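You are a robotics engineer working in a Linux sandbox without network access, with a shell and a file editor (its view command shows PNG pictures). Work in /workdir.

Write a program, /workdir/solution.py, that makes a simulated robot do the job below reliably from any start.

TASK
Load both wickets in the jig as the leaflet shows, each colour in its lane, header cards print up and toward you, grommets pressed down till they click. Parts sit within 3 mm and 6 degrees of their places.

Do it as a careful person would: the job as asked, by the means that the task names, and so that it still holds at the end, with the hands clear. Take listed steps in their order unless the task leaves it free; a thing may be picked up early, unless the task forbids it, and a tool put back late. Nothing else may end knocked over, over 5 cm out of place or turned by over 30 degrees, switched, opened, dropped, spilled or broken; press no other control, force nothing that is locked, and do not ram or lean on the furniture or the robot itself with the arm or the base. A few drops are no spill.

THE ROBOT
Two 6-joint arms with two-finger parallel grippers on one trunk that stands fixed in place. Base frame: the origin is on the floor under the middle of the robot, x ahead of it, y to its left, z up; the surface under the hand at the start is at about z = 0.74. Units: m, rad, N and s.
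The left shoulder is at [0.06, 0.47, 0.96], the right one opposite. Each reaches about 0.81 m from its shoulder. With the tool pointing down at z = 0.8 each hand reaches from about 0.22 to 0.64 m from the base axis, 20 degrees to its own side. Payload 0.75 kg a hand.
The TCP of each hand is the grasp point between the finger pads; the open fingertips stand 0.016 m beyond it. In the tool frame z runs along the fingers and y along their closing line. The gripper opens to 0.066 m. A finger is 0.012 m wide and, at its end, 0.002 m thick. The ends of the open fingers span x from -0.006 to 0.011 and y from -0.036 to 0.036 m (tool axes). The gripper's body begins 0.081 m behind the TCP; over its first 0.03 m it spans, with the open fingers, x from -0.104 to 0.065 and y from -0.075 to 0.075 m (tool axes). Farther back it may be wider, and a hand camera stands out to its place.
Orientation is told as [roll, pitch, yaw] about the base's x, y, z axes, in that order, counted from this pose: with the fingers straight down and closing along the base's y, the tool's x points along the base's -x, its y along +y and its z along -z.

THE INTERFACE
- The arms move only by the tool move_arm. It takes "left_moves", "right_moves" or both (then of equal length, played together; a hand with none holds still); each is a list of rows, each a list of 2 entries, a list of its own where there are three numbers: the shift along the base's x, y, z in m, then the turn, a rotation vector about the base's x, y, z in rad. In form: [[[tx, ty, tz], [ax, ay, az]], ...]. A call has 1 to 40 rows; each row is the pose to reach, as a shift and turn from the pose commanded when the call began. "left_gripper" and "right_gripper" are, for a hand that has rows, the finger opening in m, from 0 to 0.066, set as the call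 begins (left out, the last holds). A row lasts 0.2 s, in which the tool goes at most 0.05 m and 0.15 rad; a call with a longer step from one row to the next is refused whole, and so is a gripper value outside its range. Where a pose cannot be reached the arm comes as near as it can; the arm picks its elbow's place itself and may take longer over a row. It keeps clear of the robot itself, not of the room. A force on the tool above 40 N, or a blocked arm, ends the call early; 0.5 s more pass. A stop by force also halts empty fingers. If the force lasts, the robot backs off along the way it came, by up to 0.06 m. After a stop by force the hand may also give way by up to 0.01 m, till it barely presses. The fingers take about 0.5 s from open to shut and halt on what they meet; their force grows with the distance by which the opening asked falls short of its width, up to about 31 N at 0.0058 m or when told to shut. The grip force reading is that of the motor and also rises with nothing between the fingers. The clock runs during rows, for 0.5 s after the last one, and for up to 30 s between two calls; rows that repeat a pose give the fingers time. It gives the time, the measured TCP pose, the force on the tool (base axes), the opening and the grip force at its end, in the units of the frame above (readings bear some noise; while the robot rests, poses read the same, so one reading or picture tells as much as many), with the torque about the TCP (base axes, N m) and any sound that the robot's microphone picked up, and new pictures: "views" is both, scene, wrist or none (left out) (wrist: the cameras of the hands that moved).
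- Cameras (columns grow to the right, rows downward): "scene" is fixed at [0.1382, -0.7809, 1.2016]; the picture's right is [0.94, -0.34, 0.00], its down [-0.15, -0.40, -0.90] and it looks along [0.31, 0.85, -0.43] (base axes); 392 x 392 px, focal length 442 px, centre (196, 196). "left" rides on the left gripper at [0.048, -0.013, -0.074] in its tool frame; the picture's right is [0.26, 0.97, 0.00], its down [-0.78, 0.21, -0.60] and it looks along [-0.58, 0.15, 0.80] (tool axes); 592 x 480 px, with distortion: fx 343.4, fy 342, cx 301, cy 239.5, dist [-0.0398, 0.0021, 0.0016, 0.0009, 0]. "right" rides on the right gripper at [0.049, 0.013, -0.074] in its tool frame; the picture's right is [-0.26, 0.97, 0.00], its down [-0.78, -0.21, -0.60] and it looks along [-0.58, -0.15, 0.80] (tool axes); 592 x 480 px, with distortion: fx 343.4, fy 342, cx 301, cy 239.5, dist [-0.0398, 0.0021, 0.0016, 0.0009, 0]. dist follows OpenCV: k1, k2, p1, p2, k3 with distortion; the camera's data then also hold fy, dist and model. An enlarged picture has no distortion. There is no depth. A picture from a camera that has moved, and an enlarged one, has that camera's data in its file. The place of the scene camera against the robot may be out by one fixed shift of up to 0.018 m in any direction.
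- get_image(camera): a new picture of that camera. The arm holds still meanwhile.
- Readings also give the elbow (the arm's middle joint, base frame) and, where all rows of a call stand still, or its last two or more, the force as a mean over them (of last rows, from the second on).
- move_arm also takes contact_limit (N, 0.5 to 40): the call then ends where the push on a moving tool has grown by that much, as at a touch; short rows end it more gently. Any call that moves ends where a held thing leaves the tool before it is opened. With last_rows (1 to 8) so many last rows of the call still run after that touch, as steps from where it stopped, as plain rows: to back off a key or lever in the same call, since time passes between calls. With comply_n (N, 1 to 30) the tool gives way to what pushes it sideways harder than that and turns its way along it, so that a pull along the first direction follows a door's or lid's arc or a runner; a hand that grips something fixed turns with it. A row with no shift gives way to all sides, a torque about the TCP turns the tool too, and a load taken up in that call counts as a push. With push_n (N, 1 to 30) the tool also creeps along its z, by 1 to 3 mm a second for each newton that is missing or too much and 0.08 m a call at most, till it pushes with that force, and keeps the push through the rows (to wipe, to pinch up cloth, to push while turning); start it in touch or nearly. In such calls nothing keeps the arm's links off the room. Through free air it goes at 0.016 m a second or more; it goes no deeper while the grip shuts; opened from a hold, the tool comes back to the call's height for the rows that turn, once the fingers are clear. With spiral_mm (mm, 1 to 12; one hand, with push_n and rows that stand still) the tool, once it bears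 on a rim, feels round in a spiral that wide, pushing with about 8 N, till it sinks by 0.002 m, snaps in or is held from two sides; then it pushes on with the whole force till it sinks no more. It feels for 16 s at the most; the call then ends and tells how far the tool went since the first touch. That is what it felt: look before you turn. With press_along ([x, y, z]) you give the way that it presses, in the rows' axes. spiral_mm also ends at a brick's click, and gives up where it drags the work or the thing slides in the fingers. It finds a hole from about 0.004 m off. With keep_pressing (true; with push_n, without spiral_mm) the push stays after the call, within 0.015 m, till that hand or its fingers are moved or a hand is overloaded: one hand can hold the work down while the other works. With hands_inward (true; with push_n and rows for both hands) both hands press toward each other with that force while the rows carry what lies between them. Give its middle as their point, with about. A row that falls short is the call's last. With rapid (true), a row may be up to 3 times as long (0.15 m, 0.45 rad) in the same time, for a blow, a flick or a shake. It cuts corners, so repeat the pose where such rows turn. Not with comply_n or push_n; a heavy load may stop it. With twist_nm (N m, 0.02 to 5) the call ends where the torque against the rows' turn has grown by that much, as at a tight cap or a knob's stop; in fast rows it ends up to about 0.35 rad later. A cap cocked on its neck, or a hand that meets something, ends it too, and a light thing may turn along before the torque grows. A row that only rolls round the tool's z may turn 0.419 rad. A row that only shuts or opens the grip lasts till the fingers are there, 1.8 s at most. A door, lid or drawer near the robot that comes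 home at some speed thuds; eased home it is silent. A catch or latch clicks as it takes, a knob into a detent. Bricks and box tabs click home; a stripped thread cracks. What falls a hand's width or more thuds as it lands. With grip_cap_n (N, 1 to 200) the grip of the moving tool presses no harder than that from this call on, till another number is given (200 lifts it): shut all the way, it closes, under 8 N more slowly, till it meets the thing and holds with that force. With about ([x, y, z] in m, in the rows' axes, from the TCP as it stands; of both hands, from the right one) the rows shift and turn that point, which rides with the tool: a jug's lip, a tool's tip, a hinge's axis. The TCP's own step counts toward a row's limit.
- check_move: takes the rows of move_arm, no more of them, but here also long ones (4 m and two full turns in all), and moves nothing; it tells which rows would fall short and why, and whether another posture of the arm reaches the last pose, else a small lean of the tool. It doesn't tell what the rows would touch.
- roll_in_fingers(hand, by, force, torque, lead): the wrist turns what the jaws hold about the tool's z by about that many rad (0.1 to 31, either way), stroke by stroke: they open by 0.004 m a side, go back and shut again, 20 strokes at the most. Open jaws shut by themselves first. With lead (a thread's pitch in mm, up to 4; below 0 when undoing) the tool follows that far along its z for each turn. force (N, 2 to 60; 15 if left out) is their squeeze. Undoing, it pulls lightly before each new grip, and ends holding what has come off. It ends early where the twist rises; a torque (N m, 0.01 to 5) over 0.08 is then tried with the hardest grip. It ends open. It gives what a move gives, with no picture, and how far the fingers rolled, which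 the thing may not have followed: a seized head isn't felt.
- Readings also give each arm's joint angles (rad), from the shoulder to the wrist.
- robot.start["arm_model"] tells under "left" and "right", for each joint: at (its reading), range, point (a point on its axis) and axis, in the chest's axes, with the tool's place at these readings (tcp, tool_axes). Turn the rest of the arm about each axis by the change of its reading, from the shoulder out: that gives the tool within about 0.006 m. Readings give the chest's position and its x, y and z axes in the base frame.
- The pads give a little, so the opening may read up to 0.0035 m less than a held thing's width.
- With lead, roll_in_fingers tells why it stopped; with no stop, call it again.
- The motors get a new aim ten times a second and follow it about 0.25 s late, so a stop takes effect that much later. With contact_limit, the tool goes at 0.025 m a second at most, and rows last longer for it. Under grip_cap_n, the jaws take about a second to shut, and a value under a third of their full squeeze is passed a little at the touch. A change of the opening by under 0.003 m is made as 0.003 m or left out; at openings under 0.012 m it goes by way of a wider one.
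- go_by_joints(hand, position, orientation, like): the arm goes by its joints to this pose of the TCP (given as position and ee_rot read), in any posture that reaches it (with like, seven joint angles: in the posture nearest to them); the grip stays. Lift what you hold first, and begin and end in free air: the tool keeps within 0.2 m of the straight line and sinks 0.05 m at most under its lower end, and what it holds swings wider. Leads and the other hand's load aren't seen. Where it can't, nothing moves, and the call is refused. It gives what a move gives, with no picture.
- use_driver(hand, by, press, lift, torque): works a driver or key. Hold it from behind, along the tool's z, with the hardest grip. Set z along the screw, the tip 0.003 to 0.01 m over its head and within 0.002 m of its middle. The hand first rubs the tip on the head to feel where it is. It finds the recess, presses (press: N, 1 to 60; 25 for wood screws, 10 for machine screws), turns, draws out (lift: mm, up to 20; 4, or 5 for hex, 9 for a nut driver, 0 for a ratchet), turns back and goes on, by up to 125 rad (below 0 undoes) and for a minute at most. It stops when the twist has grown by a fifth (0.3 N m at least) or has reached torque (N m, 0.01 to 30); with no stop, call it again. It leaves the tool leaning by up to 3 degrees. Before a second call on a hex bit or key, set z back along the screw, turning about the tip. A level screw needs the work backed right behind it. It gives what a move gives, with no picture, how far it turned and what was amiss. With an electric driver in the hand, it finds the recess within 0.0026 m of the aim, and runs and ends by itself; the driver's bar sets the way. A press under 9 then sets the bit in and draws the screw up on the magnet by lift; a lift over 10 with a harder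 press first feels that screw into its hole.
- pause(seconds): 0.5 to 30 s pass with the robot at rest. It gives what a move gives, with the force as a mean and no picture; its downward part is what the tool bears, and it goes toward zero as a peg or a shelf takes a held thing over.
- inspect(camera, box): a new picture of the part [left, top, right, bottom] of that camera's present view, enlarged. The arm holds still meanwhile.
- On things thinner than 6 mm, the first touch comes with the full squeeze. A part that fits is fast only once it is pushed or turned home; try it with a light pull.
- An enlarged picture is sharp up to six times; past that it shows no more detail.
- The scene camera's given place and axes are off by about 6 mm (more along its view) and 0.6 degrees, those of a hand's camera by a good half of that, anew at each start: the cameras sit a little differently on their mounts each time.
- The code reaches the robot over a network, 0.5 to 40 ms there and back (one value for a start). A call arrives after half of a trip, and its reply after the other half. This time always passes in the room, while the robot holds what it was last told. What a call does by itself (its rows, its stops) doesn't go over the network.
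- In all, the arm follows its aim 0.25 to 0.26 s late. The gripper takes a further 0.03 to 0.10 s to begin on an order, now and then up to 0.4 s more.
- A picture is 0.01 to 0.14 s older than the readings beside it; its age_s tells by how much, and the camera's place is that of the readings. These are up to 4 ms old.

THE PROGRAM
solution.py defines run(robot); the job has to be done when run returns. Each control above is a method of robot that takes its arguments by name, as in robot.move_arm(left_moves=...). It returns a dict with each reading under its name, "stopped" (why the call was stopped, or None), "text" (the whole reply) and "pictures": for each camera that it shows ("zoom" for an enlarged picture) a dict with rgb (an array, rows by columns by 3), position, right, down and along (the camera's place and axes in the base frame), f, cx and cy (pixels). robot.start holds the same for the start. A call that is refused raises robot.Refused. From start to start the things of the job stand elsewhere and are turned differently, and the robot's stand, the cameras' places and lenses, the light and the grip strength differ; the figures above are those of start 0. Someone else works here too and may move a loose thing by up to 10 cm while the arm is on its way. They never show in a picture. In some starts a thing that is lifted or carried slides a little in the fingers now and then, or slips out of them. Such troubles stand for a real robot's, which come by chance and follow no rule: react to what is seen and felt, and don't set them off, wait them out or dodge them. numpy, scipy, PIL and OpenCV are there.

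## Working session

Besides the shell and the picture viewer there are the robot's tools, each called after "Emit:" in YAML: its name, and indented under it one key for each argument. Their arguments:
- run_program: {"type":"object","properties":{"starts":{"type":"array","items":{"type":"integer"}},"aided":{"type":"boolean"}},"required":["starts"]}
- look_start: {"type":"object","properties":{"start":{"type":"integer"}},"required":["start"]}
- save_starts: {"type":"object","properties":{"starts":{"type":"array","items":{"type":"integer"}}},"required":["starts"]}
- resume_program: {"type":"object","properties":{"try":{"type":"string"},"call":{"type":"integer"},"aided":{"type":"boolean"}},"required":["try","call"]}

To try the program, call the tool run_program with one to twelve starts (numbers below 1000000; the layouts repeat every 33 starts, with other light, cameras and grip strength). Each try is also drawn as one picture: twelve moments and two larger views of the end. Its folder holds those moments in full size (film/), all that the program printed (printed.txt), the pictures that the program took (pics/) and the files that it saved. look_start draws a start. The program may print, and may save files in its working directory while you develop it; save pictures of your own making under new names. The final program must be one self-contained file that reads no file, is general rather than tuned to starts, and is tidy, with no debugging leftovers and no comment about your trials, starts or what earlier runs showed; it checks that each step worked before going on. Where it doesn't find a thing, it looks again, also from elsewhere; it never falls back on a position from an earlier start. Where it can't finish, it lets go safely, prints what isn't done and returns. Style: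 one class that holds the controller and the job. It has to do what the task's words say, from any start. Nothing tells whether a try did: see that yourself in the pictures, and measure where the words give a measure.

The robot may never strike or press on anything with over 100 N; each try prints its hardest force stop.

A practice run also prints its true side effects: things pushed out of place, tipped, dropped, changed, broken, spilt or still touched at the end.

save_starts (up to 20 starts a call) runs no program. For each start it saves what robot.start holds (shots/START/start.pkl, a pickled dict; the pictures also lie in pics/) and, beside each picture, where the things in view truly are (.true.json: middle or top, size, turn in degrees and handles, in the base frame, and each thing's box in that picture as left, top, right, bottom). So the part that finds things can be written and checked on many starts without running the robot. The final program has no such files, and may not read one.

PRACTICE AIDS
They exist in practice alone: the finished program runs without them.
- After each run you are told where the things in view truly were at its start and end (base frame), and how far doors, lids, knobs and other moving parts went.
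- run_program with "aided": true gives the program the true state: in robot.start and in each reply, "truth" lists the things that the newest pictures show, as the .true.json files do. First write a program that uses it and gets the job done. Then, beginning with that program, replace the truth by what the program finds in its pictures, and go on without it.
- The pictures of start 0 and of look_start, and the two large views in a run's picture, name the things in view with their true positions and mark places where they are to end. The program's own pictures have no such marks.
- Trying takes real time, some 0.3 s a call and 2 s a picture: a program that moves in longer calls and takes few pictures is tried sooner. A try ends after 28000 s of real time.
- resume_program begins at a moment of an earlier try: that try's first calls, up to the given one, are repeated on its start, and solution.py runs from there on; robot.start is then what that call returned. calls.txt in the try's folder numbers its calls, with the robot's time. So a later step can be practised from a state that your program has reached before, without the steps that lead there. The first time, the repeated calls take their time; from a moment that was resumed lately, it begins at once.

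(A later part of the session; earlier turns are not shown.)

```bash
cd /workdir && sed -n 330,700p dev/core.py
```

```text
        rectify = cv2.initUndistortRectifyMap(lens, np.array(picture["dist"], float), None, ideal,
                                              picture["rgb"].shape[1::-1], cv2.CV_32FC1)
        return Record(side=side, outward=-mirror, joints=joints, signs=np.array([mirror, 1, 1, mirror, 1, mirror]),
                      limits=np.array(model["range"])[joints],
                      shoulder=np.add(model["point"][1], start["chest position"]),
                      base=frame((0, 0, -TABLE_Z)), offsets=np.zeros(6), mount=mount, given_mount=mount,
                      focal=picture["f"], centre=centre, rectify=rectify, table_colour=None,
                      command=None, ways=np.zeros(6), held=None, grip=None, width=0.0, sightings=[], shunned=[])

    @staticmethod
    def links(arm, q):
        """The frames of the six joints and of the tool in the base frame."""
        steps = [arm.shoulder, (0, 0, 0), UPPER_ARM, (0, 0, FOREARM), (0, 0, 0), (0, 0, 0)]
        pose, result = np.eye(4), []
        for joint, (step, axis) in enumerate(zip(steps, JOINT_AXES)):
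            turn = spin(axis, q[..., joint])
            turn[..., :3, 3] = step
            pose = pose @ turn
            result.append(pose)
        return result + [pose @ frame((0, 0, HAND))]

    def jacobian(self, arm, q, point=(0, 0, 0)):
        """How a point of the tool shifts and the tool turns with each joint, in the base frame."""
        *links, tool = self.links(arm, q)
        axes = np.array([link[:3, axis] for link, axis in zip(links, JOINT_AXES)])
        levers = apply(tool, point) - np.array([link[:3, 3] for link in links])
        return np.vstack([np.cross(axes, levers).T, axes.T])

    def tool(self, arm, q=None):
        """The tool's true pose at these joint readings, or at the present ones."""
        return arm.base @ self.links(arm, (arm.q if q is None else q) + arm.offsets)[-1]

    @staticmethod
    def joints_for(arm, poses):
        """Joint readings that give these true tool poses, and the room (rad) left to the arm's limits."""
        poses = inverse(arm.base) @ poses
        x, y, z = np.moveaxis(poses[..., :3, 3] - HAND * poses[..., :3, 2] - arm.shoulder, -1, 0)
        upper, crank = length(UPPER_ARM), np.arctan2(UPPER_ARM[0], UPPER_ARM[2])
        cosine = (x * x + y * y + z * z - upper ** 2 - FOREARM ** 2) / (2 * upper * FOREARM)
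        bend = np.arccos(np.clip(cosine, -1, np.cos(0.2)))
        swing = np.arctan2(y, x)
        lift = np.arctan2(np.hypot(x, y), z) - np.arctan2(FOREARM * np.sin(bend), upper + FOREARM * np.cos(bend))
        wrist = spin(1, -lift - bend) @ spin(2, -swing) @ poses
        q = np.stack([swing, lift - crank, bend + crank, np.arctan2(wrist[..., 1, 2], wrist[..., 0, 2]),
                      np.arccos(np.clip(wrist[..., 2, 2], -1, 1)), np.arctan2(wrist[..., 2, 1], -wrist[..., 2, 0])], -1)
        q = q - arm.offsets
        room = np.minimum(q - arm.limits[:, 0], arm.limits[:, 1] - q).min(-1)
        room = np.minimum.reduce([room, np.cos(0.2) - cosine + 0.02, q[..., 4] - 0.25, 1.9 - abs(q[..., 3]),
                                  MOST_BEND - q[..., 2], 3 * (x + arm.shoulder[0] - TRUNK_FRONT)])
        return np.clip(q, arm.limits[:, 0] + 0.02, arm.limits[:, 1] - 0.02), room - 0.02

    def read(self, reply):
        """Takes over the readings of a reply; the joint and tool readings are weighed together."""
        self.reply = reply
        self.snaps += any(sound in str(reply.get("heard")) for sound in ("snap", "click"))
        weights = np.repeat([1 / 0.00013, 1 / 0.0006], 3)
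        for arm in self.arms:
            q = np.array(reply[arm.side + "_joint angles"])[arm.joints] * arm.signs
            tool, jacobian = self.links(arm, q)[-1], self.jacobian(arm, q) * weights[:, None]
            turn = Rotation.from_euler("xyz", reply[arm.side + "_ee_rot"]).as_matrix() @ (DOWN @ inverse(tool))[:3, :3]
            error = np.append(reply[arm.side + "_position"] - tool[:3, 3], Rotation.from_matrix(turn).as_rotvec())
            arm.q = q + np.linalg.solve(jacobian.T @ jacobian + np.eye(6) / 0.0006 ** 2, jacobian.T @ (error * weights))
            arm.opening = reply[arm.side + "_gripper_width"]
            if arm.held:
                arm.held.pose = self.tool(arm) @ arm.grip
        return reply

    # ---------------------------------------------------------------- motion

    @staticmethod
    def lead(q, ways):
        """How far the command must be ahead of joints that move these ways."""
        sag, play = (table[0] + np.clip(q[1], -0.3, 1.2) * (table[1] - table[0]) for table in (SAG, PLAY))
        return sag + ways * play

    def anchor(self, arm):
        """Makes the commanded pose known by commanding the present one outright."""
        command = arm.q + self.lead(arm.q, 0)
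        pose = self.links(arm, command)[-1]
        arm.command, arm.ways = arm.q, np.zeros(6)
        with suppress(self.robot.Refused):
            self.read(self.robot.go_by_joints(
                hand=arm.side, position=pose[:3, 3].tolist(),
                orientation=Rotation.from_matrix((pose @ DOWN)[:3, :3]).as_euler("xyz").tolist(),
                like=list(self.reply[arm.side + "_joint angles"])))
            arm.command = command

    def follow(self, arm, waypoints, stride=0.04, opening=None, **options):
        """Commands the joint waypoints in turn, at most stride m a row."""
        rows, last = [], arm.command
        for waypoint in waypoints:
            poses = self.links(arm, np.linspace(last, waypoint, 9))[-1]
            steps = twist(inverse(poses[:-1]) @ poses[1:])
            count = 8 * max(length(steps[:, :3]).max() / stride, length(steps[:, 3:]).max() / (3.2 * stride))
            rows += list(np.linspace(last, waypoint, max(1, int(np.ceil(count))) + 1)[1:])
            last = waypoint
        if opening is not None:
            options[arm.side + "_gripper"] = float(opening)
        while rows:
            start = self.links(arm, arm.command)[-1]
            poses = self.links(arm, np.array(rows[:40]))[-1]
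            turns = twist(poses @ inverse(start))[:, 3:]
            count = int(np.argmax(np.append(length(turns) > 2.6, True)))
            moves = [[(pose[:3, 3] - start[:3, 3]).tolist(), turn.tolist()] for pose, turn in zip(poses, turns[:count])]
            self.read(self.robot.move_arm(**{arm.side + "_moves": moves}, **options))
            arm.command, rows = rows[count - 1], rows[count:]
            if self.reply["stopped"]:
                reason = self.reply["stopped"]
                self.anchor(arm)
                raise Trouble(f"the {arm.side} arm was stopped: {reason}")

    def commands(self, arm, path, extra=0.0):
        """The commands that take the joints from where they are through these readings."""
        commands = []
        for last, q in zip([arm.q, *path], path):
            arm.ways = np.where(abs(q - last) > 0.0003, np.sign(q - last), arm.ways)
            commands += [last + self.lead(last, arm.ways) + extra] * (not commands) + [q + self.lead(q, arm.ways) + extra]
        return commands

    def glide(self, arm, pose, stride=0.008, opening=None):
        """Moves the tool straight to a pose. What the command leads by beyond the rule is kept up."""
        start = self.tool(arm)
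        step = twist(inverse(start) @ pose)
        count = int(max(length(step[:3]), length(step[3:]) / 5) / stride) + 1
        shares = np.arange(1, count + 1)[:, None] / count
        path = self.joints_for(arm, start @ frame(shares * step[:3], shares * step[3:]))[0]
        commands = self.commands(arm, path, np.clip(arm.command - arm.q - self.lead(arm.q, arm.ways), -0.012, 0.012))
        self.follow(arm, commands + commands[-1:] * 2, opening=opening)

    def rise(self, arm, height, stride=0.008, opening=None):
        """Moves the tool straight up, or down."""
        self.glide(arm, raised(self.tool(arm), height), stride, opening)

    def nod(self, arm, height):
        """Lifts or lowers the tool by the shoulder alone, so that the shoulder's friction can't throw it off sideways."""
        before, step = self.lead(arm.q, arm.ways), np.zeros(6)
        step[1] = height / self.jacobian(arm, arm.q)[2, 1]
        arm.ways[1] = np.sign(step[1])
        self.follow(arm, [arm.command + step + self.lead(arm.q, arm.ways) - before] * 2, 0.008)

    def miss(self, arm, pose, point):
        """The shift of a point that rides with the tool, and the turn, still needed to reach a tool pose."""
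        tool = self.tool(arm)
        return np.append(apply(pose, point) - apply(tool, point), twist(pose @ inverse(tool))[3:])

    def settle(self, arm, pose, point=TIP):
        """Brings the tool to within a few millimetres of a pose in free air."""
        for attempt in range(7):
            miss = self.miss(arm, pose, point)
            if length(miss[:3]) < 0.0025 + 0.0003 * attempt and length(miss[3:]) < 0.02:
                return
            if attempt == 3:
                self.anchor(arm)
            self.glide(arm, pose)
        raise Trouble(f"the {arm.side} arm stays off its aim")

    def correction(self, arm, pose, point):
        """A step of the joints with little friction against a point's level miss, at the price of a slight lean."""
        light, weights, step = [0, 3, 4, 5], np.array([1, 1, 0, 0.02, 0.02, 0.1]), np.zeros(6)
        miss = self.miss(arm, pose, point).reshape(2, 3) @ arm.base[:3, :3]
        jacobian = self.jacobian(arm, arm.q, point)[:, light]
        step[light] = np.linalg.lstsq(jacobian * weights[:, None], miss.ravel() * weights, None)[0]
        arm.ways = np.where(abs(step) > 0.0003, np.sign(step), arm.ways)
        return 0.7 * np.clip(step, -0.02, 0.02)

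    def trim(self, arm, pose, point, tolerance, attempts=12):
        """Takes out a point's level miss."""
        for attempt in range(attempts):
            if length(self.miss(arm, pose, point)[:2]) < tolerance * (1 + attempt / 12):
                return
            self.follow(arm, [arm.command + self.correction(arm, pose, point)] * 2)

    def sink(self, arm, pose, point, stride=0.002):
        """Lowers the tool till a point is at a pose's height. False if it stays above."""
        for _ in range(3):
            if self.miss(arm, pose, point)[2] < -0.001:
                self.rise(arm, self.miss(arm, pose, point)[2], stride)
        return self.miss(arm, pose, point)[2] > -0.002

    def approach(self, arm, pose, point, tolerance):
        """Comes down on a pose in small steps, so that all joints are under way and a point is on its line."""
        self.settle(arm, raised(pose, 0.008), point)
        for height, slack in ((0.004, 1.6), (0, 1)):
            self.rise(arm, min(self.miss(arm, pose, point)[2] + height, -0.001), 0.002)
            self.trim(arm, pose, point, slack * tolerance)

    def set_fingers(self, arm, opening, squeeze=200):
        self.follow(arm, [arm.command] * 3, opening=opening, grip_cap_n=squeeze)

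    # ---------------------------------------------------------------- collisions

    def of_kind(self, *kinds):
        return [thing for thing in self.things if thing.kind in kinds]

    def solids(self, without=()):
        """The solids of all known things but the given ones."""
        return solids_of(thing for thing in self.things if not any(thing is other for other in without))

    @staticmethod
    def hand_spheres(opening):
        """Spheres (x, y, z, radius) that cover the gripper, in the tool frame."""
        spheres = []
        for rise in (0.001, 0.004, 0.009, 0.015, 0.023, 0.033, 0.046, 0.062, 0.080):
            z = TIP[2] - rise
            front, rear, inner, outer = (np.interp(-z, -FINGER[:, 0], column) for column in FINGER[:, 1:].T)
            radius = (outer - inner) / 2
            for x, side in product(np.linspace(front + radius, rear - radius, 3), (1, -1)):
                spheres.append((x, side * (opening / 2 + inner + radius), z, radius))
        spheres += [(x, y, -0.096, 0.020) for x, y in grid((-0.014, 0.014), np.linspace(-0.061, 0.061, 7))]
        spheres += [(0.054, y, -0.083, 0.016) for y in (-0.015, 0, 0.015)] + [(0.035, 0, -0.09, 0.01)]
        spheres += [(x, y, -0.118, 0.025) for x, y in grid((-0.085, -0.06), (-0.008, 0.008))]
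        spheres += [(0, 0, z, 0.042) for z in (-0.135, -0.17, -0.205)]
        return np.array(spheres)

    @staticmethod
    def part_spheres(kind, pose):
        """Spheres that cover a part at this pose."""
        low, high = BOXES[kind]
        radius = (high - low).min() / 2
        spots = [np.linspace(a + radius, b - radius, 1 + int(np.ceil((b - a - 2 * radius) / 0.012 - 1e-6)))
                 for a, b in zip(low, high)]
        centres = apply(pose, grid(*spots))
        return np.column_stack([centres, np.full(len(centres), radius)])

    @staticmethod
    def clearance(poses, spheres, solids, floor=0.0):
        """The least gap between the spheres, carried by each pose, and the solids or the floor."""
        centres = apply(poses.astype(np.float32), spheres[:, :3])
        gap = centres[..., 2] - floor
        bounds = corners([centres.reshape(-1, 3).min(0), centres.reshape(-1, 3).max(0)])
        for solid in solids.astype(np.float32):
            if (bounds @ solid[:, :3].T + solid[:, 3]).min(0).max() < 0.07:
                gap = np.minimum(gap, np.maximum.reduce([centres @ plane[:3] + plane[3] for plane in solid]))
        return (gap - spheres[:, 3]).min(-1)

    def travel(self, arm, goal, opening=None):
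        """Goes through free air to these joint readings, rising as far as the way needs."""
        spheres = self.hand_spheres(max(arm.opening, opening or 0))
        if arm.held:
            spheres = np.vstack([spheres, self.part_spheres(arm.held.kind, arm.grip)])
        solids = self.solids(without=[arm.held])
        ends = self.tool(arm, np.array([arm.q, goal]))
        best = None
        for height in (0, 0.06, 0.09, 0.12, 0.15, 0.18, 0.22, 0.26):
            raised = frame(np.outer(np.maximum(height - ends[:, 2, 3], 0), (0, 0, 1))) @ ends
            high = [q if np.allclose(pose, end) else self.joints_for(arm, pose)[0]
                    for q, pose, end in zip((arm.q, goal), raised, ends)]
            gap = self.clearance(self.tool(arm, np.linspace(*high, 40)), spheres, solids).min()
            if best is None or gap > best[0] + 0.002:
                best = gap, high
            if gap > 0.025:
                break
        route = [arm.q, *best[1], goal]
        route = [q for last, q in zip(route, route[1:]) if abs(q - last).max() > 1e-6] + [goal]
        self.follow(arm, self.commands(arm, route), 0.025 if arm.held else 0.045, opening)

    def park(self, arm):
        """Takes an arm out of the way, high on its own side."""
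        pose = arm.base @ frame((0.27, arm.outward * 0.52, TABLE_Z + 0.26)) @ DOWN
        goal = self.joints_for(arm, pose)[0]
        if abs(goal - arm.q).max() > 0.15:
            self.travel(arm, goal)

    def take_turn(self, arm):
        """Parks the other arm, so that this one has the table to itself."""
        for other in self.arms:
            if other is not arm:
                self.park(other)
        self.active = arm

    # ---------------------------------------------------------------- pictures

    def look(self, arm):
        """A rectified picture from the hand's camera, with what is needed to measure in it."""
        self.follow(arm, [arm.command], views="wrist")
        picture = self.reply["pictures"][arm.side]
        image = cv2.remap(picture["rgb"].astype(np.float32), *arm.rectify, cv2.INTER_CUBIC, borderMode=cv2.BORDER_REPLICATE)
        view = Record(arm=arm, q=arm.q, opening=arm.opening, image=cv2.GaussianBlur(image, (0, 0), 0.7),
                      focal=arm.focal, centre=arm.centre, camera=self.tool(arm) @ arm.mount)
        self.mask_fingers(view)
        return view

    @staticmethod
    def mask_fingers(view):
        """Notes which pixels of a view show the room, not the fingers."""
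        fingers = np.array([planes(block) for block in finger_blocks(view.opening)])
        view.free = cv2.erode(np.float32(~silhouette(view, view.arm.mount, fingers)), np.ones((9, 9)), borderValue=0)

    def mask_known(self, view):
        """Blanks out the leaflet and the edges of all known things in a view, lest they pass for a lost thing."""
        solids = self.solids()
        view.free *= cv2.erode(np.float32(~silhouette(view, view.camera, solids_of(self.of_kind("leaflet")))), np.ones((15, 15)))
        for thing in self.things:
            points = self.visible_edges(view, thing.kind, thing.pose, solids, 2)[0]
            for column, row in project(view, apply(inverse(view.camera) @ thing.pose, points)):
                cv2.circle(view.free, (round(column), round(row)), 2, 0, -1)

    def learn_table_colour(self, view):
        """Takes the commonest near-grey colour on the table as the camera's white balance."""
        arm = view.arm
        spots = apply(arm.base, grid(np.arange(0.22, 0.6, 0.004), np.arange(-0.4, 0.5, 0.004), [TABLE_Z]))
        pixels = project(view, apply(inverse(view.camera), spots))
        shades = np.log(sample(view.image, pixels[None])[0][sample(view.free, pixels[None])[0] > 0.9] + 4)
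        tints = shades[:, [0, 2]] - shades[:, 1:2]
        counts, reds, blues = np.histogram2d(*tints.T, np.arange(-0.2, 0.14, 0.01))
        red, blue = np.unravel_index(cv2.GaussianBlur(counts, (0, 0), 1.5).argmax(), counts.shape)
        common = length(tints - (reds[red] + 0.005, blues[blue] + 0.005)) < 0.035
        arm.table_colour = np.percentile(shades[common], 60, axis=0).astype(np.float32)

    @staticmethod
    def likeness(view, kind):
        """How well each pixel has the thing's colour, from -1 to 1; 0 where the fingers are."""
        red, green, blue = cv2.split(np.log(np.maximum(view.image, 0) + 4) - view.arm.table_colour)
        want_red, want_blue, darkest = COLOURS[kind]
        red, blue, strength = red - green, blue - green, float(np.hypot(want_red, want_blue))
        along, across = (red * want_red + blue * want_blue) / strength, (red * want_blue - blue * want_red) / strength
        glare = np.clip((view.image.min(-1) - 190) / 50, 0, 1) * (kind in WADS)
        miss = np.maximum(0.55 * strength * (1 - glare) - along, 0) + np.maximum(along - 1.3 * strength - 0.05, 0)
        miss = (miss / 0.06) ** 2 + (across / (0.1 if darkest > 0 else 0.05 + 0.12 * strength) / (1 + glare)) ** 2
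        miss += (np.minimum(green - darkest, 0) / 0.1) ** 2
        return (2 * np.exp(-miss / 2) - 1) * view.free

    @staticmethod
    def edge_field(image, free):
        """Per pixel, the direction of any edge as a doubled-angle vector of length up to 1."""
        dx, dy = (cv2.Sobel(image, cv2.CV_32F, *order, scale=1 / 8) for order in ((1, 0), (0, 1)))
        xx, yy, xy = ((a * b) @ np.ones(3, np.float32) for a, b in ((dx, dx), (dy, dy), (dx, dy)))
        return np.dstack([xx - yy, 2 * xy]) * (free / (xx + yy + 60))[..., None]

    # ---------------------------------------------------------------- measuring

    @staticmethod
    def visible_edges(view, kind, pose, solids, spacing):
        """Points on a thing's visible edges, about spacing pixels apart, and the edges' directions."""
        eye = view.camera[:3, 3]
        local_eye = apply(inverse(pose), eye)
        points, directions = [np.zeros((0, 3))], [np.zeros((0, 3))]
        for start, end in outline(kind, local_eye):
            span, distance = length(end - start), length((start + end) / 2 - local_eye)
            slant = np.sqrt(max(1 - ((end - start) @ ((start + end) / 2 - local_eye) / span / distance) ** 2, 0))
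            count = max(1, int(span * slant / distance * view.focal / spacing))
            points.append(start + np.outer((np.arange(count) + 0.5) / count, end - start))
            directions.append(np.tile((end - start) / span, (count, 1)))
        points, directions = np.vstack(points), np.vstack(directions)
        seen = ~hidden(eye, apply(pose, points), solids)
        return points[seen], directions[seen]

    def locate(self, kind, guess, views, spread, pivot=None, without=()):
        """Fits a thing's edges to the views.

        spread holds the six standard deviations of the guess along and about the pivot's axes.
        The result tells the pose, the share of visible edge points that met an edge (support),
        their number, the share of the top that has the right colour, and the fit's information.
        """
        pivot = guess @ frame(BOXES[kind].mean(0)) if pivot is None else pivot
        spread, seat = np.asarray(spread, float), inverse(pivot) @ guess
        solids = self.solids(without) if kind != "fingers" else np.zeros((0, 6, 4))
        clues = [self.clues(view, kind, guess, solids) for view in views]
        shifts = self.random.normal(size=(1500, 6)) * spread
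        shifts[0] = 0
        for blur, scatter in ((6, 0.3), (3, 0.12), (2, 0.05), (1.2, 0)):
            poses = pivot @ frame(shifts[:, :3], shifts[:, 3:]) @ seat
            score = sum(self.agreement(clue, poses, blur) for clue in clues)
            score = score / max(score.max(), 1e-6) - 0.004 * ((shifts / spread) ** 2).sum(1)
            best = shifts[np.argsort(-score)[:40]]
            shifts = np.repeat(best, 20, 0)
            shifts += self.random.normal(size=shifts.shape) * spread * scatter * (np.arange(len(shifts)) % 20 > 0)[:, None]
        fits = [self.refine(kind, clues, pivot, seat, shift, spread, solids) for shift in (best[0], best[12], np.zeros(6))]
        return max(fits, key=lambda fit: fit.merit)

    def clues(self, view, kind, pose, solids):
```

```bash
cd /workdir && sed -n 700,1060p dev/core.py
```

```text
    def clues(self, view, kind, pose, solids):
        """What one view offers for finding a thing near this pose."""
        eye, (low, high) = view.camera[:3, 3], BOXES.get(kind, (0, 0))
        free = view.free if kind != "fingers" else cv2.erode(np.ones_like(view.free), np.ones((9, 9)), borderValue=0)
        points, directions = self.visible_edges(view, kind, pose, solids, 12)
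        clue = Record(view=view, free=free, points=points, directions=directions, colour=None)
        if kind == "wicket":  # wire is known by being thin; the glints along it would pass for its edges
            size = 2 * int(3 * LEG_RADIUS * view.focal / length(middle_of(kind, pose) - eye)) + 3
            thin = view.image - cv2.medianBlur(np.uint8(np.clip(view.image, 0, 255)), size)
            contrast = cv2.blur((thin * thin) @ np.ones(3, np.float32), (3, 3))
            clue.colour, clue.thin = (contrast - WIRE) / (contrast + WIRE) * free, thin
            clue.view = Record(**{**vars(view), "image": cv2.morphologyEx(view.image, cv2.MORPH_OPEN, np.ones((5, 5)))})
            face = np.vstack([grid([0], [LEG_Y, -LEG_Y], np.linspace(0.008, 0.078, 10)), grid([0], np.linspace(-0.012, 0.012, 5), [0.002])])
        elif kind in COLOURS and kind != "leaflet" and view.arm.table_colour is not None:
            inset = np.linspace(0.2, 0.8, 4) if kind == "grommet" else np.linspace(0.06, 0.94, 6)
            clue.colour, face = self.likeness(view, kind), low + grid(inset, inset, [1]) * (high - low)
        if clue.colour is not None:
            clue.face = face[~hidden(eye, apply(pose, face), solids)]
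            clue.colour = clue.colour if len(clue.face) else None
        clue.field = self.edge_field(clue.view.image, free)
        return clue

    @staticmethod
    def agreement(clue, poses, blur):
        """How well a view's edges and colours agree with each of the poses."""
        if not len(clue.points):
            return np.zeros(len(poses))
        poses = (inverse(clue.view.camera) @ poses).astype(np.float32)
        pixels = project(clue.view, apply(poses, clue.points))
        du, dv = np.moveaxis(project(clue.view, apply(poses, clue.points + 0.001 * clue.directions)) - pixels, -1, 0)
        field = sample(cv2.GaussianBlur(clue.field, (0, 0), blur), pixels)
        score = ((field[..., 0] * (dv * dv - du * du) - field[..., 1] * 2 * du * dv) / (du * du + dv * dv + 1e-9)).sum(1)
        score *= 1 + blur / 2
        if clue.colour is not None:
            colour = sample(cv2.GaussianBlur(clue.colour, (0, 0), blur / 2), project(clue.view, apply(poses, clue.face)))
            score += 0.4 * len(clue.points) * colour.mean(1)
        return score

    def refine(self, kind, clues, pivot, seat, shift, spread, solids):
        """Draws a pose onto the nearest edges by robust least squares."""
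        pose = pivot @ frame(shift[:3], shift[3:]) @ seat
        edges = [self.visible_edges(clue.view, kind, pose, solids, 5) for clue in clues]
        for reach in (5, 3, 2, 2):
            moved = pivot @ frame(shift[:3], shift[3:])
            found = [self.edge_offsets(clue, moved @ seat, *edge, moved[:3, 3], reach) for clue, edge in zip(clues, edges)]
            slopes, offsets, weights = (np.concatenate(column) for column in zip(*found))
            slopes = (slopes.reshape(-1, 2, 3) @ pivot[:3, :3]).reshape(-1, 6)
            step = np.zeros(6)
            for _ in range(5):
                weighted = slopes.T * weights / (1 + ((slopes @ step - offsets) / (0.25 * reach)) ** 2)
                step = np.linalg.solve(weighted @ slopes + np.diag(spread ** -2), weighted @ offsets - shift / spread ** 2)
            shift = shift + step
        pose = pivot @ frame(shift[:3], shift[3:]) @ seat
        colours = [sample(clue.colour, project(clue.view, apply(inverse(clue.view.camera) @ pose, clue.face))[None])[0]
                   for clue in clues if clue.colour is not None]
        colours = np.concatenate(colours + [[]])
        met = (weights > 0) & (abs(slopes @ step - offsets) < 1)
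        support, colour = met.sum() / max(len(met), 1), np.mean(colours[colours != 0] > 0) if colours.any() else 1.0
        if kind == "wicket":  # its edges are faint, so its thinness counts as much
            support = (support + colour ** 2) / 2
        return Record(pose=pose, support=support, count=len(met), merit=(2 * support - 1) * len(met), pivot=moved,
                      colour=colour, shown=np.sum(colours > 0) / max(len(colours), 1), information=weighted @ slopes)

    @staticmethod
    def edge_offsets(clue, pose, points, directions, centre, reach):
        """For edge points in view: how their pixels move with the pose, and the way to the picture's edge."""
        view = clue.view
        local = apply(inverse(view.camera) @ pose, points)
        pixels = project(view, local)
        along = project(view, apply(inverse(view.camera) @ pose, points + 1e-4 * directions)) - pixels
        normals = along[:, ::-1] * (1, -1) / (length(along)[:, None] + 1e-12)
        steps = np.arange(-reach - 1, reach + 1.1, 0.5)
        lines = pixels[:, None] + normals[:, None] * steps[:, None]
        seen = (local[:, 2] > 0.02) & (sample(clue.free, lines).min(1) > 0.5) if len(points) else []
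        if not np.any(seen):
            return np.zeros((0, 6)), np.zeros(0), np.zeros(0)
        profile = sample(view.image, lines[seen])
        strength = length(profile[:, 2:] - profile[:, :-2])
        before, at, after = strength[:, :-2], strength[:, 1:-1], strength[:, 2:]
        peaks = at * (at >= before) * (at > after) * np.exp(-0.5 * (steps[2:-2] / reach) ** 2)
        best = np.arange(len(peaks)), peaks.argmax(1)
        bend = np.minimum(before[best] - 2 * at[best] + after[best], -1e-6)
        offsets = steps[2:-2][best[1]] + np.clip(0.25 * (before[best] - after[best]) / bend, -0.5, 0.5)
        weights = np.clip((at[best] - 4) / 12, 0, 1) * (peaks[best] > 0)
        local, normals = local[seen], normals[seen]
        slope = np.column_stack([normals, -(normals * local[:, :2]).sum(1) / local[:, 2]]) * view.focal / local[:, 2:]
        slope = slope @ view.camera[:3, :3].T
        return np.hstack([slope, np.cross(apply(pose, points[seen]) - centre, slope)]), offsets, weights

    def candidates(self, kind, views, area, height, most, without=()):
        """Level poses, best first, at which a thing's colour and size show in the area (low and high x, y)."""
        box = BOXES[kind] * ((0.06, 1, 0) if kind == "leaflet" else 1)  # the leaflet is known by its foot
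        cell = 0.002 if kind == "grommet" else 0.003
        xs, ys = (np.arange(low, high, cell) for low, high in np.transpose(area))
        spots = grid(xs, ys, [height + box[1, 2]])
        solids = self.solids(without)
        total, seen = np.zeros((2, len(xs), len(ys)), np.float32)
        coarse = grid(xs[::3], ys[::3], [height + box[1, 2]])
        for view in views:
            local = apply(inverse(view.camera), spots)
            pixels = project(view, local).reshape(len(xs), len(ys), 2)
            clear = np.float32(~hidden(view.camera[:3, 3], coarse, solids)).reshape(len(xs[::3]), -1)
            weight = cv2.resize(clear, (len(ys), len(xs))) * ((0.35 / length(local)) ** 3).reshape(total.shape)
            total += weight * sample(self.likeness(view, kind), pixels)
            seen += weight * sample(view.free, pixels)
        evidence = total / (seen + 0.05)
        half, rim = (box[1, :2] - box[0, :2]) / 2, 0.007
        size = int(np.ceil((length(half) + rim) / cell))
        offsets = grid(np.arange(-size, size + 1) * cell, np.arange(-size, size + 1) * cell, [0])
        best, turn = np.full((2,) + total.shape, -9.0)
        for angle in [0] if kind == "grommet" else np.radians(np.arange(-90, 90, 4)):
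            outside = (abs(apply(spin(2, -angle), offsets)[:, :2]) - half).max(1).reshape(2 * size + 1, -1)
            inner, outer = outside < 0, (outside > 0.001) & (outside < rim)
            kernel = np.float32(0.6 * inner / inner.sum() - 0.4 * outer / outer.sum())
            score = cv2.filter2D(evidence, -1, kernel, borderType=cv2.BORDER_CONSTANT)
            turn[score > best], best = angle, np.maximum(best, score)
        poses, spots = [], spots.reshape(total.shape + (3,))
        while len(poses) < most and best.max() > 0.2:
            peak = np.unravel_index(best.argmax(), best.shape)
            pose = frame(spots[peak], (0, 0, turn[peak]))
            poses.append(pose @ frame(-np.append(box[:, :2].mean(0), box[1, 2])))
            best[(abs((spots - spots[peak]) @ pose[:3, :2]) < 1.5 * half).all(-1)] = -9
        return poses

    # ---------------------------------------------------------------- calibration

    def viewpoint(self, arm, target, distance, yaw, lean):
        """Joint readings that aim the camera at a point, with the hand as near to this yaw and lean as can be."""
        yaws, leans = grid(np.radians(np.arange(-180, 180, 10)), np.radians(np.arange(-50, 51, 5))).T
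        aimed = frame(-apply(arm.mount, (0, -0.05 * distance, distance)))
        poses = frame(target) @ spin(2, yaws) @ spin(1, -leans) @ DOWN @ aimed
        q, room = self.joints_for(arm, poses)
        usable = np.flatnonzero((room > 0.02) & (poses[:, 2, 3] > 0.11))
        if len(usable):
            usable = usable[self.clearance(poses[usable], self.hand_spheres(OPEN), self.solids()) > 0.025]
        if not len(usable):
            return None
        return q[usable[np.argmin((wrap(yaws - yaw) ** 2 + (3 * (leans - lean)) ** 2)[usable])]]

    def look_at(self, arm, target, distance, yaw, lean):
        """A view of a point, or None where the arm can't get one."""
        for farther in (0, 0.05, 0.1, 0.2):
            q = self.viewpoint(arm, target, distance + farther, yaw, lean)
            if q is not None:
                self.take_turn(arm)
                self.travel(arm, q, None if arm.held else OPEN)
                return self.look(arm)
        return None

    def note_sighting(self, view, kind, fit):
        """Keeps the camera pose that a fit to the jig or the fingers implies, and calibrates anew."""
        seen = inverse(view.camera) @ fit.pivot
        lever = np.eye(6)
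        lever[:3, 3:] = np.cross(np.eye(3), -inverse(seen)[:3, 3])
        floor = lever @ np.diag(np.repeat([0.0002, 0.0005], 3) ** 2) @ lever.T
        doubt = np.linalg.inv(fit.information + np.eye(6)) + floor
        view.arm.sightings.append(Record(q=view.q, of_jig=kind == "jig", seen=seen, seat=inverse(fit.pose) @ fit.pivot,
                                         weight=np.linalg.cholesky(np.linalg.inv(doubt)).T))
        self.calibrate(view.arm)
        view.camera = self.tool(view.arm, view.q) @ view.arm.mount
        self.mask_fingers(view)

    def calibrate(self, arm):
        """Fits the arm's place, its joint offsets and its camera's mount to all its sightings."""
        q, of_jig, seen, seat, weight = (np.array([getattr(sighting, key) for sighting in arm.sightings])
                                         for key in ("q", "of_jig", "seen", "seat", "weight"))
        doubts = np.array([1, 1, 0.005, 0.002, 0.002, 1] + [0.025] * 6 + [0.004] * 3 + [0.01] * 3)
        expected = np.append(twist(arm.base) * (1, 1, 0, 0, 0, 1) - (0, 0, TABLE_Z, 0, 0, 0), np.zeros(12))

        def adopt(values):
            arm.base, arm.offsets = frame(values[:3], values[3:6]), values[6:12]
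            arm.mount = arm.given_mount @ frame(values[12:15], values[15:])

        def residuals(values):
            adopt(values)
            cameras = np.where(of_jig[:, None, None], self.tool(arm, q), np.eye(4)) @ arm.mount
            errors = np.einsum("nij,nj->ni", weight, twist(inverse(cameras @ seen) @ seat))
            errors /= (1 + (errors ** 2).sum(1, keepdims=True) / 36) ** 0.25
            return np.append(errors, (values - expected) / doubts)

        start = np.concatenate([twist(arm.base), arm.offsets, twist(inverse(arm.given_mount) @ arm.mount)])
        adopt(least_squares(residuals, start, x_scale=1e-3, max_nfev=30).x)

    def find_jig(self, arm):
        """Looks for the jig with an arm that isn't calibrated yet, and ties the arm to the jig's frame."""
        known = self.of_kind("jig")
        middle = np.array((-0.07, 0, 0) if known else (0.44, 0.04, 0))
        for x, y, yaw in ((0, 0, 0), (0, 0.1, 0.3), (0, -0.12, -0.3), (0.06, 0, -0.6 * arm.outward)):
            view = self.look_at(arm, middle + (x, y, 0), 0.40, yaw, -0.3)
            if view is None:
                continue
            self.learn_table_colour(view)
            if not arm.sightings:
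                tool = self.tool(arm, view.q)
                fit = self.locate("fingers", tool, [view], [0.003] * 3 + [0.008] * 3, tool @ frame(TIP))
                if fit.support < 0.6:
                    continue
                self.note_sighting(view, "fingers", fit)
            area = [middle[:2] - 0.35, middle[:2] + 0.35]
            for guess in [np.eye(4)] if known else self.candidates("jig", [view], area, 0, 1):
                fit = self.locate("jig", guess, [view], (0.012, 0.012, 0.012, 0.03, 0.03, 0.05), without=known)
                if fit.support > 0.7 and fit.count > 80 and abs(heading(fit.pose)) < 0.6:
                    change = inverse(fit.pose)
                    arm.base, view.camera = change @ arm.base, change @ view.camera
                    fit.pivot, fit.pose = change @ fit.pivot, np.eye(4)
                    self.note_sighting(view, "jig", fit)
                    if not known:
                        self.add("jig", np.eye(4))
                        for other in self.arms:
                            other.base = arm.base
                    return view
        raise Trouble("the jig wasn't found")

    def sight_jig(self, view, doubt):
        """Adds a view's sight of the jig to the calibration; doubt is how far (m) it may be from its place."""
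        spread = np.array([1, 1, 0.7, 2, 2, 3]) * doubt
        fit = self.locate("jig", np.eye(4), [view], spread, without=self.of_kind("jig"))
        if fit.support > 0.6 and fit.count > 60:
            self.note_sighting(view, "jig", fit)
            return True
        return False

    def prepare_arm(self, arm):
        """Calibrates an arm on views of the jig from many sides. Returns the views."""
        views, sighted = [self.find_jig(arm)], 1
        for x, y, distance, yaw, lean in ((-0.06, 0, 0.30, -30, -10), (-0.04, 0, 0.26, -70, 0), (-0.03, 0.03, 0.24, -20, 20),
                                          (-0.02, 0.02, 0.22, 25, 0), (-0.06, 0.03, 0.27, 70, -15), (-0.05, 0, 0.26, 140, -35),
                                          (-0.01, -0.02, 0.22, -50, 25), (0, 0.04, 0.21, 0, -5),
                                          (-0.05, 0, 0.32, 10, 10), (-0.05, 0, 0.30, -50, -20), (-0.05, 0.05, 0.28, 45, -20)):
            view = self.look_at(arm, (x, y * arm.outward, JIG_TOP), distance, np.radians(yaw) * arm.outward, np.radians(lean))
            if view and self.sight_jig(view, 0.008 if sighted < 4 else 0.003):
                views.append(view)
                sighted += 1
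            if sighted == 9:
                break
        if sighted < 6:
            raise Trouble(f"the {arm.side} arm couldn't be calibrated")
        for view in views:
            view.camera = self.tool(arm, view.q) @ arm.mount
        return views

    def overview(self, arm, turn=0.0):
        """Views of this arm's half of the table."""
        spots = ((0.33, 0.04), (0.56, 0.04), (0.57, 0.24), (0.33, 0.26), (0.33, 0.47), (0.54, 0.44))
        views = [self.look_at(arm, apply(arm.base, (x, y * arm.outward + 0.03, TABLE_Z)), 0.38, turn, -0.35) for x, y in spots]
        return [view for view in views if view]

    # ---------------------------------------------------------------- survey

    def exposure(self, view, kind, pose, solids):
        """How well a view shows a thing: the nearer and the more complete, the better."""
        points = self.visible_edges(view, kind, pose, solids[:0], 12)[0]
        local = apply(inverse(view.camera) @ pose, points)
        shown = sample(view.free, project(view, local)[None])[0] * (local[:, 2] > 0.02)
        return np.mean(shown * ~hidden(view.camera[:3, 3], apply(pose, points), solids)) ** 3 / length(local).mean()

    def fit_resting(self, kind, guess, views, doubt, without=()):
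        """Fits a thing that may be off its guess by doubt (m) along the table, but hardly in height or tilt."""
        points = apply(guess, corners(BOXES[kind]))
        reach = min(length((points - points.mean(0))[:, :2]).max(), 0.12)
        turn = {"grommet": 1e-4, "wicket": 0.03}.get(kind, doubt / reach) if guess[2, 2] > 0.7 else doubt / reach
        tilt = 0.02 if kind == "wicket" else 0.005
        return self.locate(kind, guess, views, (doubt, doubt, 0.0015, tilt, tilt, turn), frame(points.mean(0)), without)

    def fit_anyhow(self, kind, guess, views, doubt, without=()):
        """Fits a thing whose ends may be off its guess by doubt (m) in any direction."""
        half = np.ptp(BOXES[kind], axis=0) / 2
        turns = (0.1, 0.1, 1e-4) if kind == "grommet" else doubt / np.sqrt(half @ half - half ** 2)
        return self.locate(kind, guess, views, (doubt, doubt, doubt, *turns), without=without)

    def recognise(self, kind, guess, views, fitter, doubt):
        """Fits a thing, either way round, to the views that show it best. None unless it fits well."""
        solids = self.solids()
        views = sorted(views, key=lambda view: -self.exposure(view, kind, guess, solids))[:3]
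        middle = frame(BOXES[kind].mean(0))
        ways = [guess, guess @ middle @ spin(2, np.pi) @ inverse(middle)][:1 + (kind in FLAT)]
        fit = max((fitter(kind, way, views, doubt) for way in ways), key=lambda fit: fit.merit)
        shown = fit.shown > 0.45 if kind == "wicket" else fit.colour > 0.4
        return fit if fit.support > 0.5 and fit.count > 20 and shown and not self.taken(kind, fit.pose) else None

    def taken(self, kind, pose):
        """Whether a thing at this pose would have its middle in a known thing."""
        spots = [(apply(inverse(thing.pose), middle_of(kind, pose)), BOXES[thing.kind]) for thing in self.things
                 if thing.kind == kind or {thing.kind, kind} != {"wicket", "grommet"}]
        return any((spot > low).all() and (spot < high).all() for spot, (low, high) in spots)

    def covers(self, kind, pose):
        """Whether a thing at this pose would lie over or under a known one of its kind."""
        spots = [apply(inverse(thing.pose), middle_of(kind, pose)) for thing in self.of_kind(kind)]
        return any(((spot > BOXES[kind][0]) & (spot < BOXES[kind][1]))[:2].all() for spot in spots)

    def add(self, kind, pose, astray=False):
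        """Notes a thing; astray tells that it no longer lies where it did at the start."""
        self.things.append(Record(kind=kind, pose=pose, astray=astray, blank=False, placed=False, snapped=False))
        return self.things[-1]

    def forget(self, thing):
        """Strikes a thing that isn't where it was; a wicket may have gone together with its holder."""
        self.last_seen = middle_of(thing.kind, thing.pose) * (1, 1, 0)
        gone = [thing] + [holder for holder in self.of_kind("holder")
                          if thing.kind == "wicket" and length(holder.pose[:3, 3] - thing.pose[:3, 3]) < 0.01]
        self.things = [other for other in self.things if not any(other is item for item in gone)]

    def missing(self):
        """The kinds of which too few things are known."""
        return [kind for kind, count in COUNTS.items() if len(self.of_kind(kind)) < count]

    def survey(self, views, area, kinds):
        """Adds the things of these kinds that lie level in the area, on the table or on a card rest."""
        for kind in filter(COLOURS.get, kinds):
            leaflet = kind == "leaflet"
            guesses = [guess for height in ((REST_TOP, 0) if kind in CARDS else (0,))
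                       for guess in self.candidates(kind, views, BEHIND_JIG if leaflet else area, height, COUNTS[kind] + 2)
                       if not self.taken(kind, guess) and (not leaflet or abs(heading(guess)) < 0.6)]
            fits = [self.recognise(kind, guess, views, self.fit_resting, 0.012 if leaflet else 0.004) for guess in guesses]
            for fit in sorted(filter(None, fits), key=lambda fit: -fit.merit):
                if kind in self.missing() and not self.covers(kind, fit.pose):
                    card = self.add(kind, fit.pose)
                    if kind == "backing" and card.pose[2, 3] > REST_TOP / 2 and len(self.of_kind("rest")) < 2:
                        self.add("rest", card.pose @ frame((-0.03, 0, -REST_TOP)))

    def check_holders(self):
        """Takes a close look for a missing wicket at each holder that isn't known to have one."""
        for holder in self.of_kind("holder"):
            guess = raised(holder.pose, SLOT_FLOOR)
            if "wicket" in self.missing() and not self.taken("wicket", guess):
                wicket = self.add("wicket", guess)
                middle, yaw = middle_of("wicket", guess), wrap(2 * heading(guess)) / 2
                view = self.look_at(self.nearest_arm(middle), middle, 0.22, yaw, -0.2)
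                if not (view and self.measure(wicket, view, 0.002)):
                    self.things.pop()

    def dropped(self, kind, seat, spots, relief):
        """The poses in which a part comes to rest on a relief when it is let down at each x, y and yaw."""
        seat = frame(-middle_of(kind, seat)) @ seat
        spheres = np.float32(self.part_spheres(kind, seat))
        tips = np.cross(spheres[:, :3] / np.maximum(abs(spheres[:, :3]).max(0), 0.02) ** 2, (0, 0, 1))
        poses = frame(spots * (1, 1, 0), spots * (0, 0, 1))
        for step in np.geomspace(0.008, 0.0002, 22):  # the side that bears is raised till the middle lies lowest
            centres = apply(np.float32(poses), spheres[:, :3])
            needs = sample(relief.heights, (centres[..., 1::-1] - relief.corner[::-1]) / relief.cell) - centres[..., 2]
            poses = poses @ frame(turn=step * tips)[needs.argmax(1)]
        poses[:, 2, 3] = needs.max(1) + spheres[0, 3]
        return poses @ seat

    def likely_poses(self, kind, seat, views, area, relief):
        """The few distinct poses of a dropped part in the area that agree best with the views."""
        alike = solids_of(thing for thing in self.things if kind in COLOURS and thing.kind in COLOURS
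                          and length(np.subtract(COLOURS[thing.kind], COLOURS[kind])[:2]) < 0.2)
        clues = [self.clues(view, kind, frame(view.camera[:3, 3] * (1, 1, 0) + (0.1, 0, 0)) @ seat, alike[:0]) for view in views]
        for clue in clues:
            if kind == "wicket":
                clue.field = self.edge_field(GAIN * clue.thin, clue.free)
            if clue.colour is not None:
                clue.colour[silhouette(clue.view, clue.view.camera, alike) & (clue.colour > 0)] = 0
        size = np.ptp(BOXES[kind], axis=0).max()
        spots = self.random.uniform([*area[0], -np.pi], [*area[1], np.pi], (15000 + int(6e5 * np.ptp(area, axis=0).prod()), 3))
        for blur, keep, scatter in ((6, 1000, 0.004), (4, 400, 0.002), (2.5, 400, 0)):
            poses = [self.dropped(kind, seat, some, relief) for some in np.array_split(spots, 1 + len(spots) // 10000)]
            scores = np.concatenate([sum(self.agreement(clue, some, blur) for clue in clues) for some in poses])
            best = np.argsort(-scores)[:keep]
```

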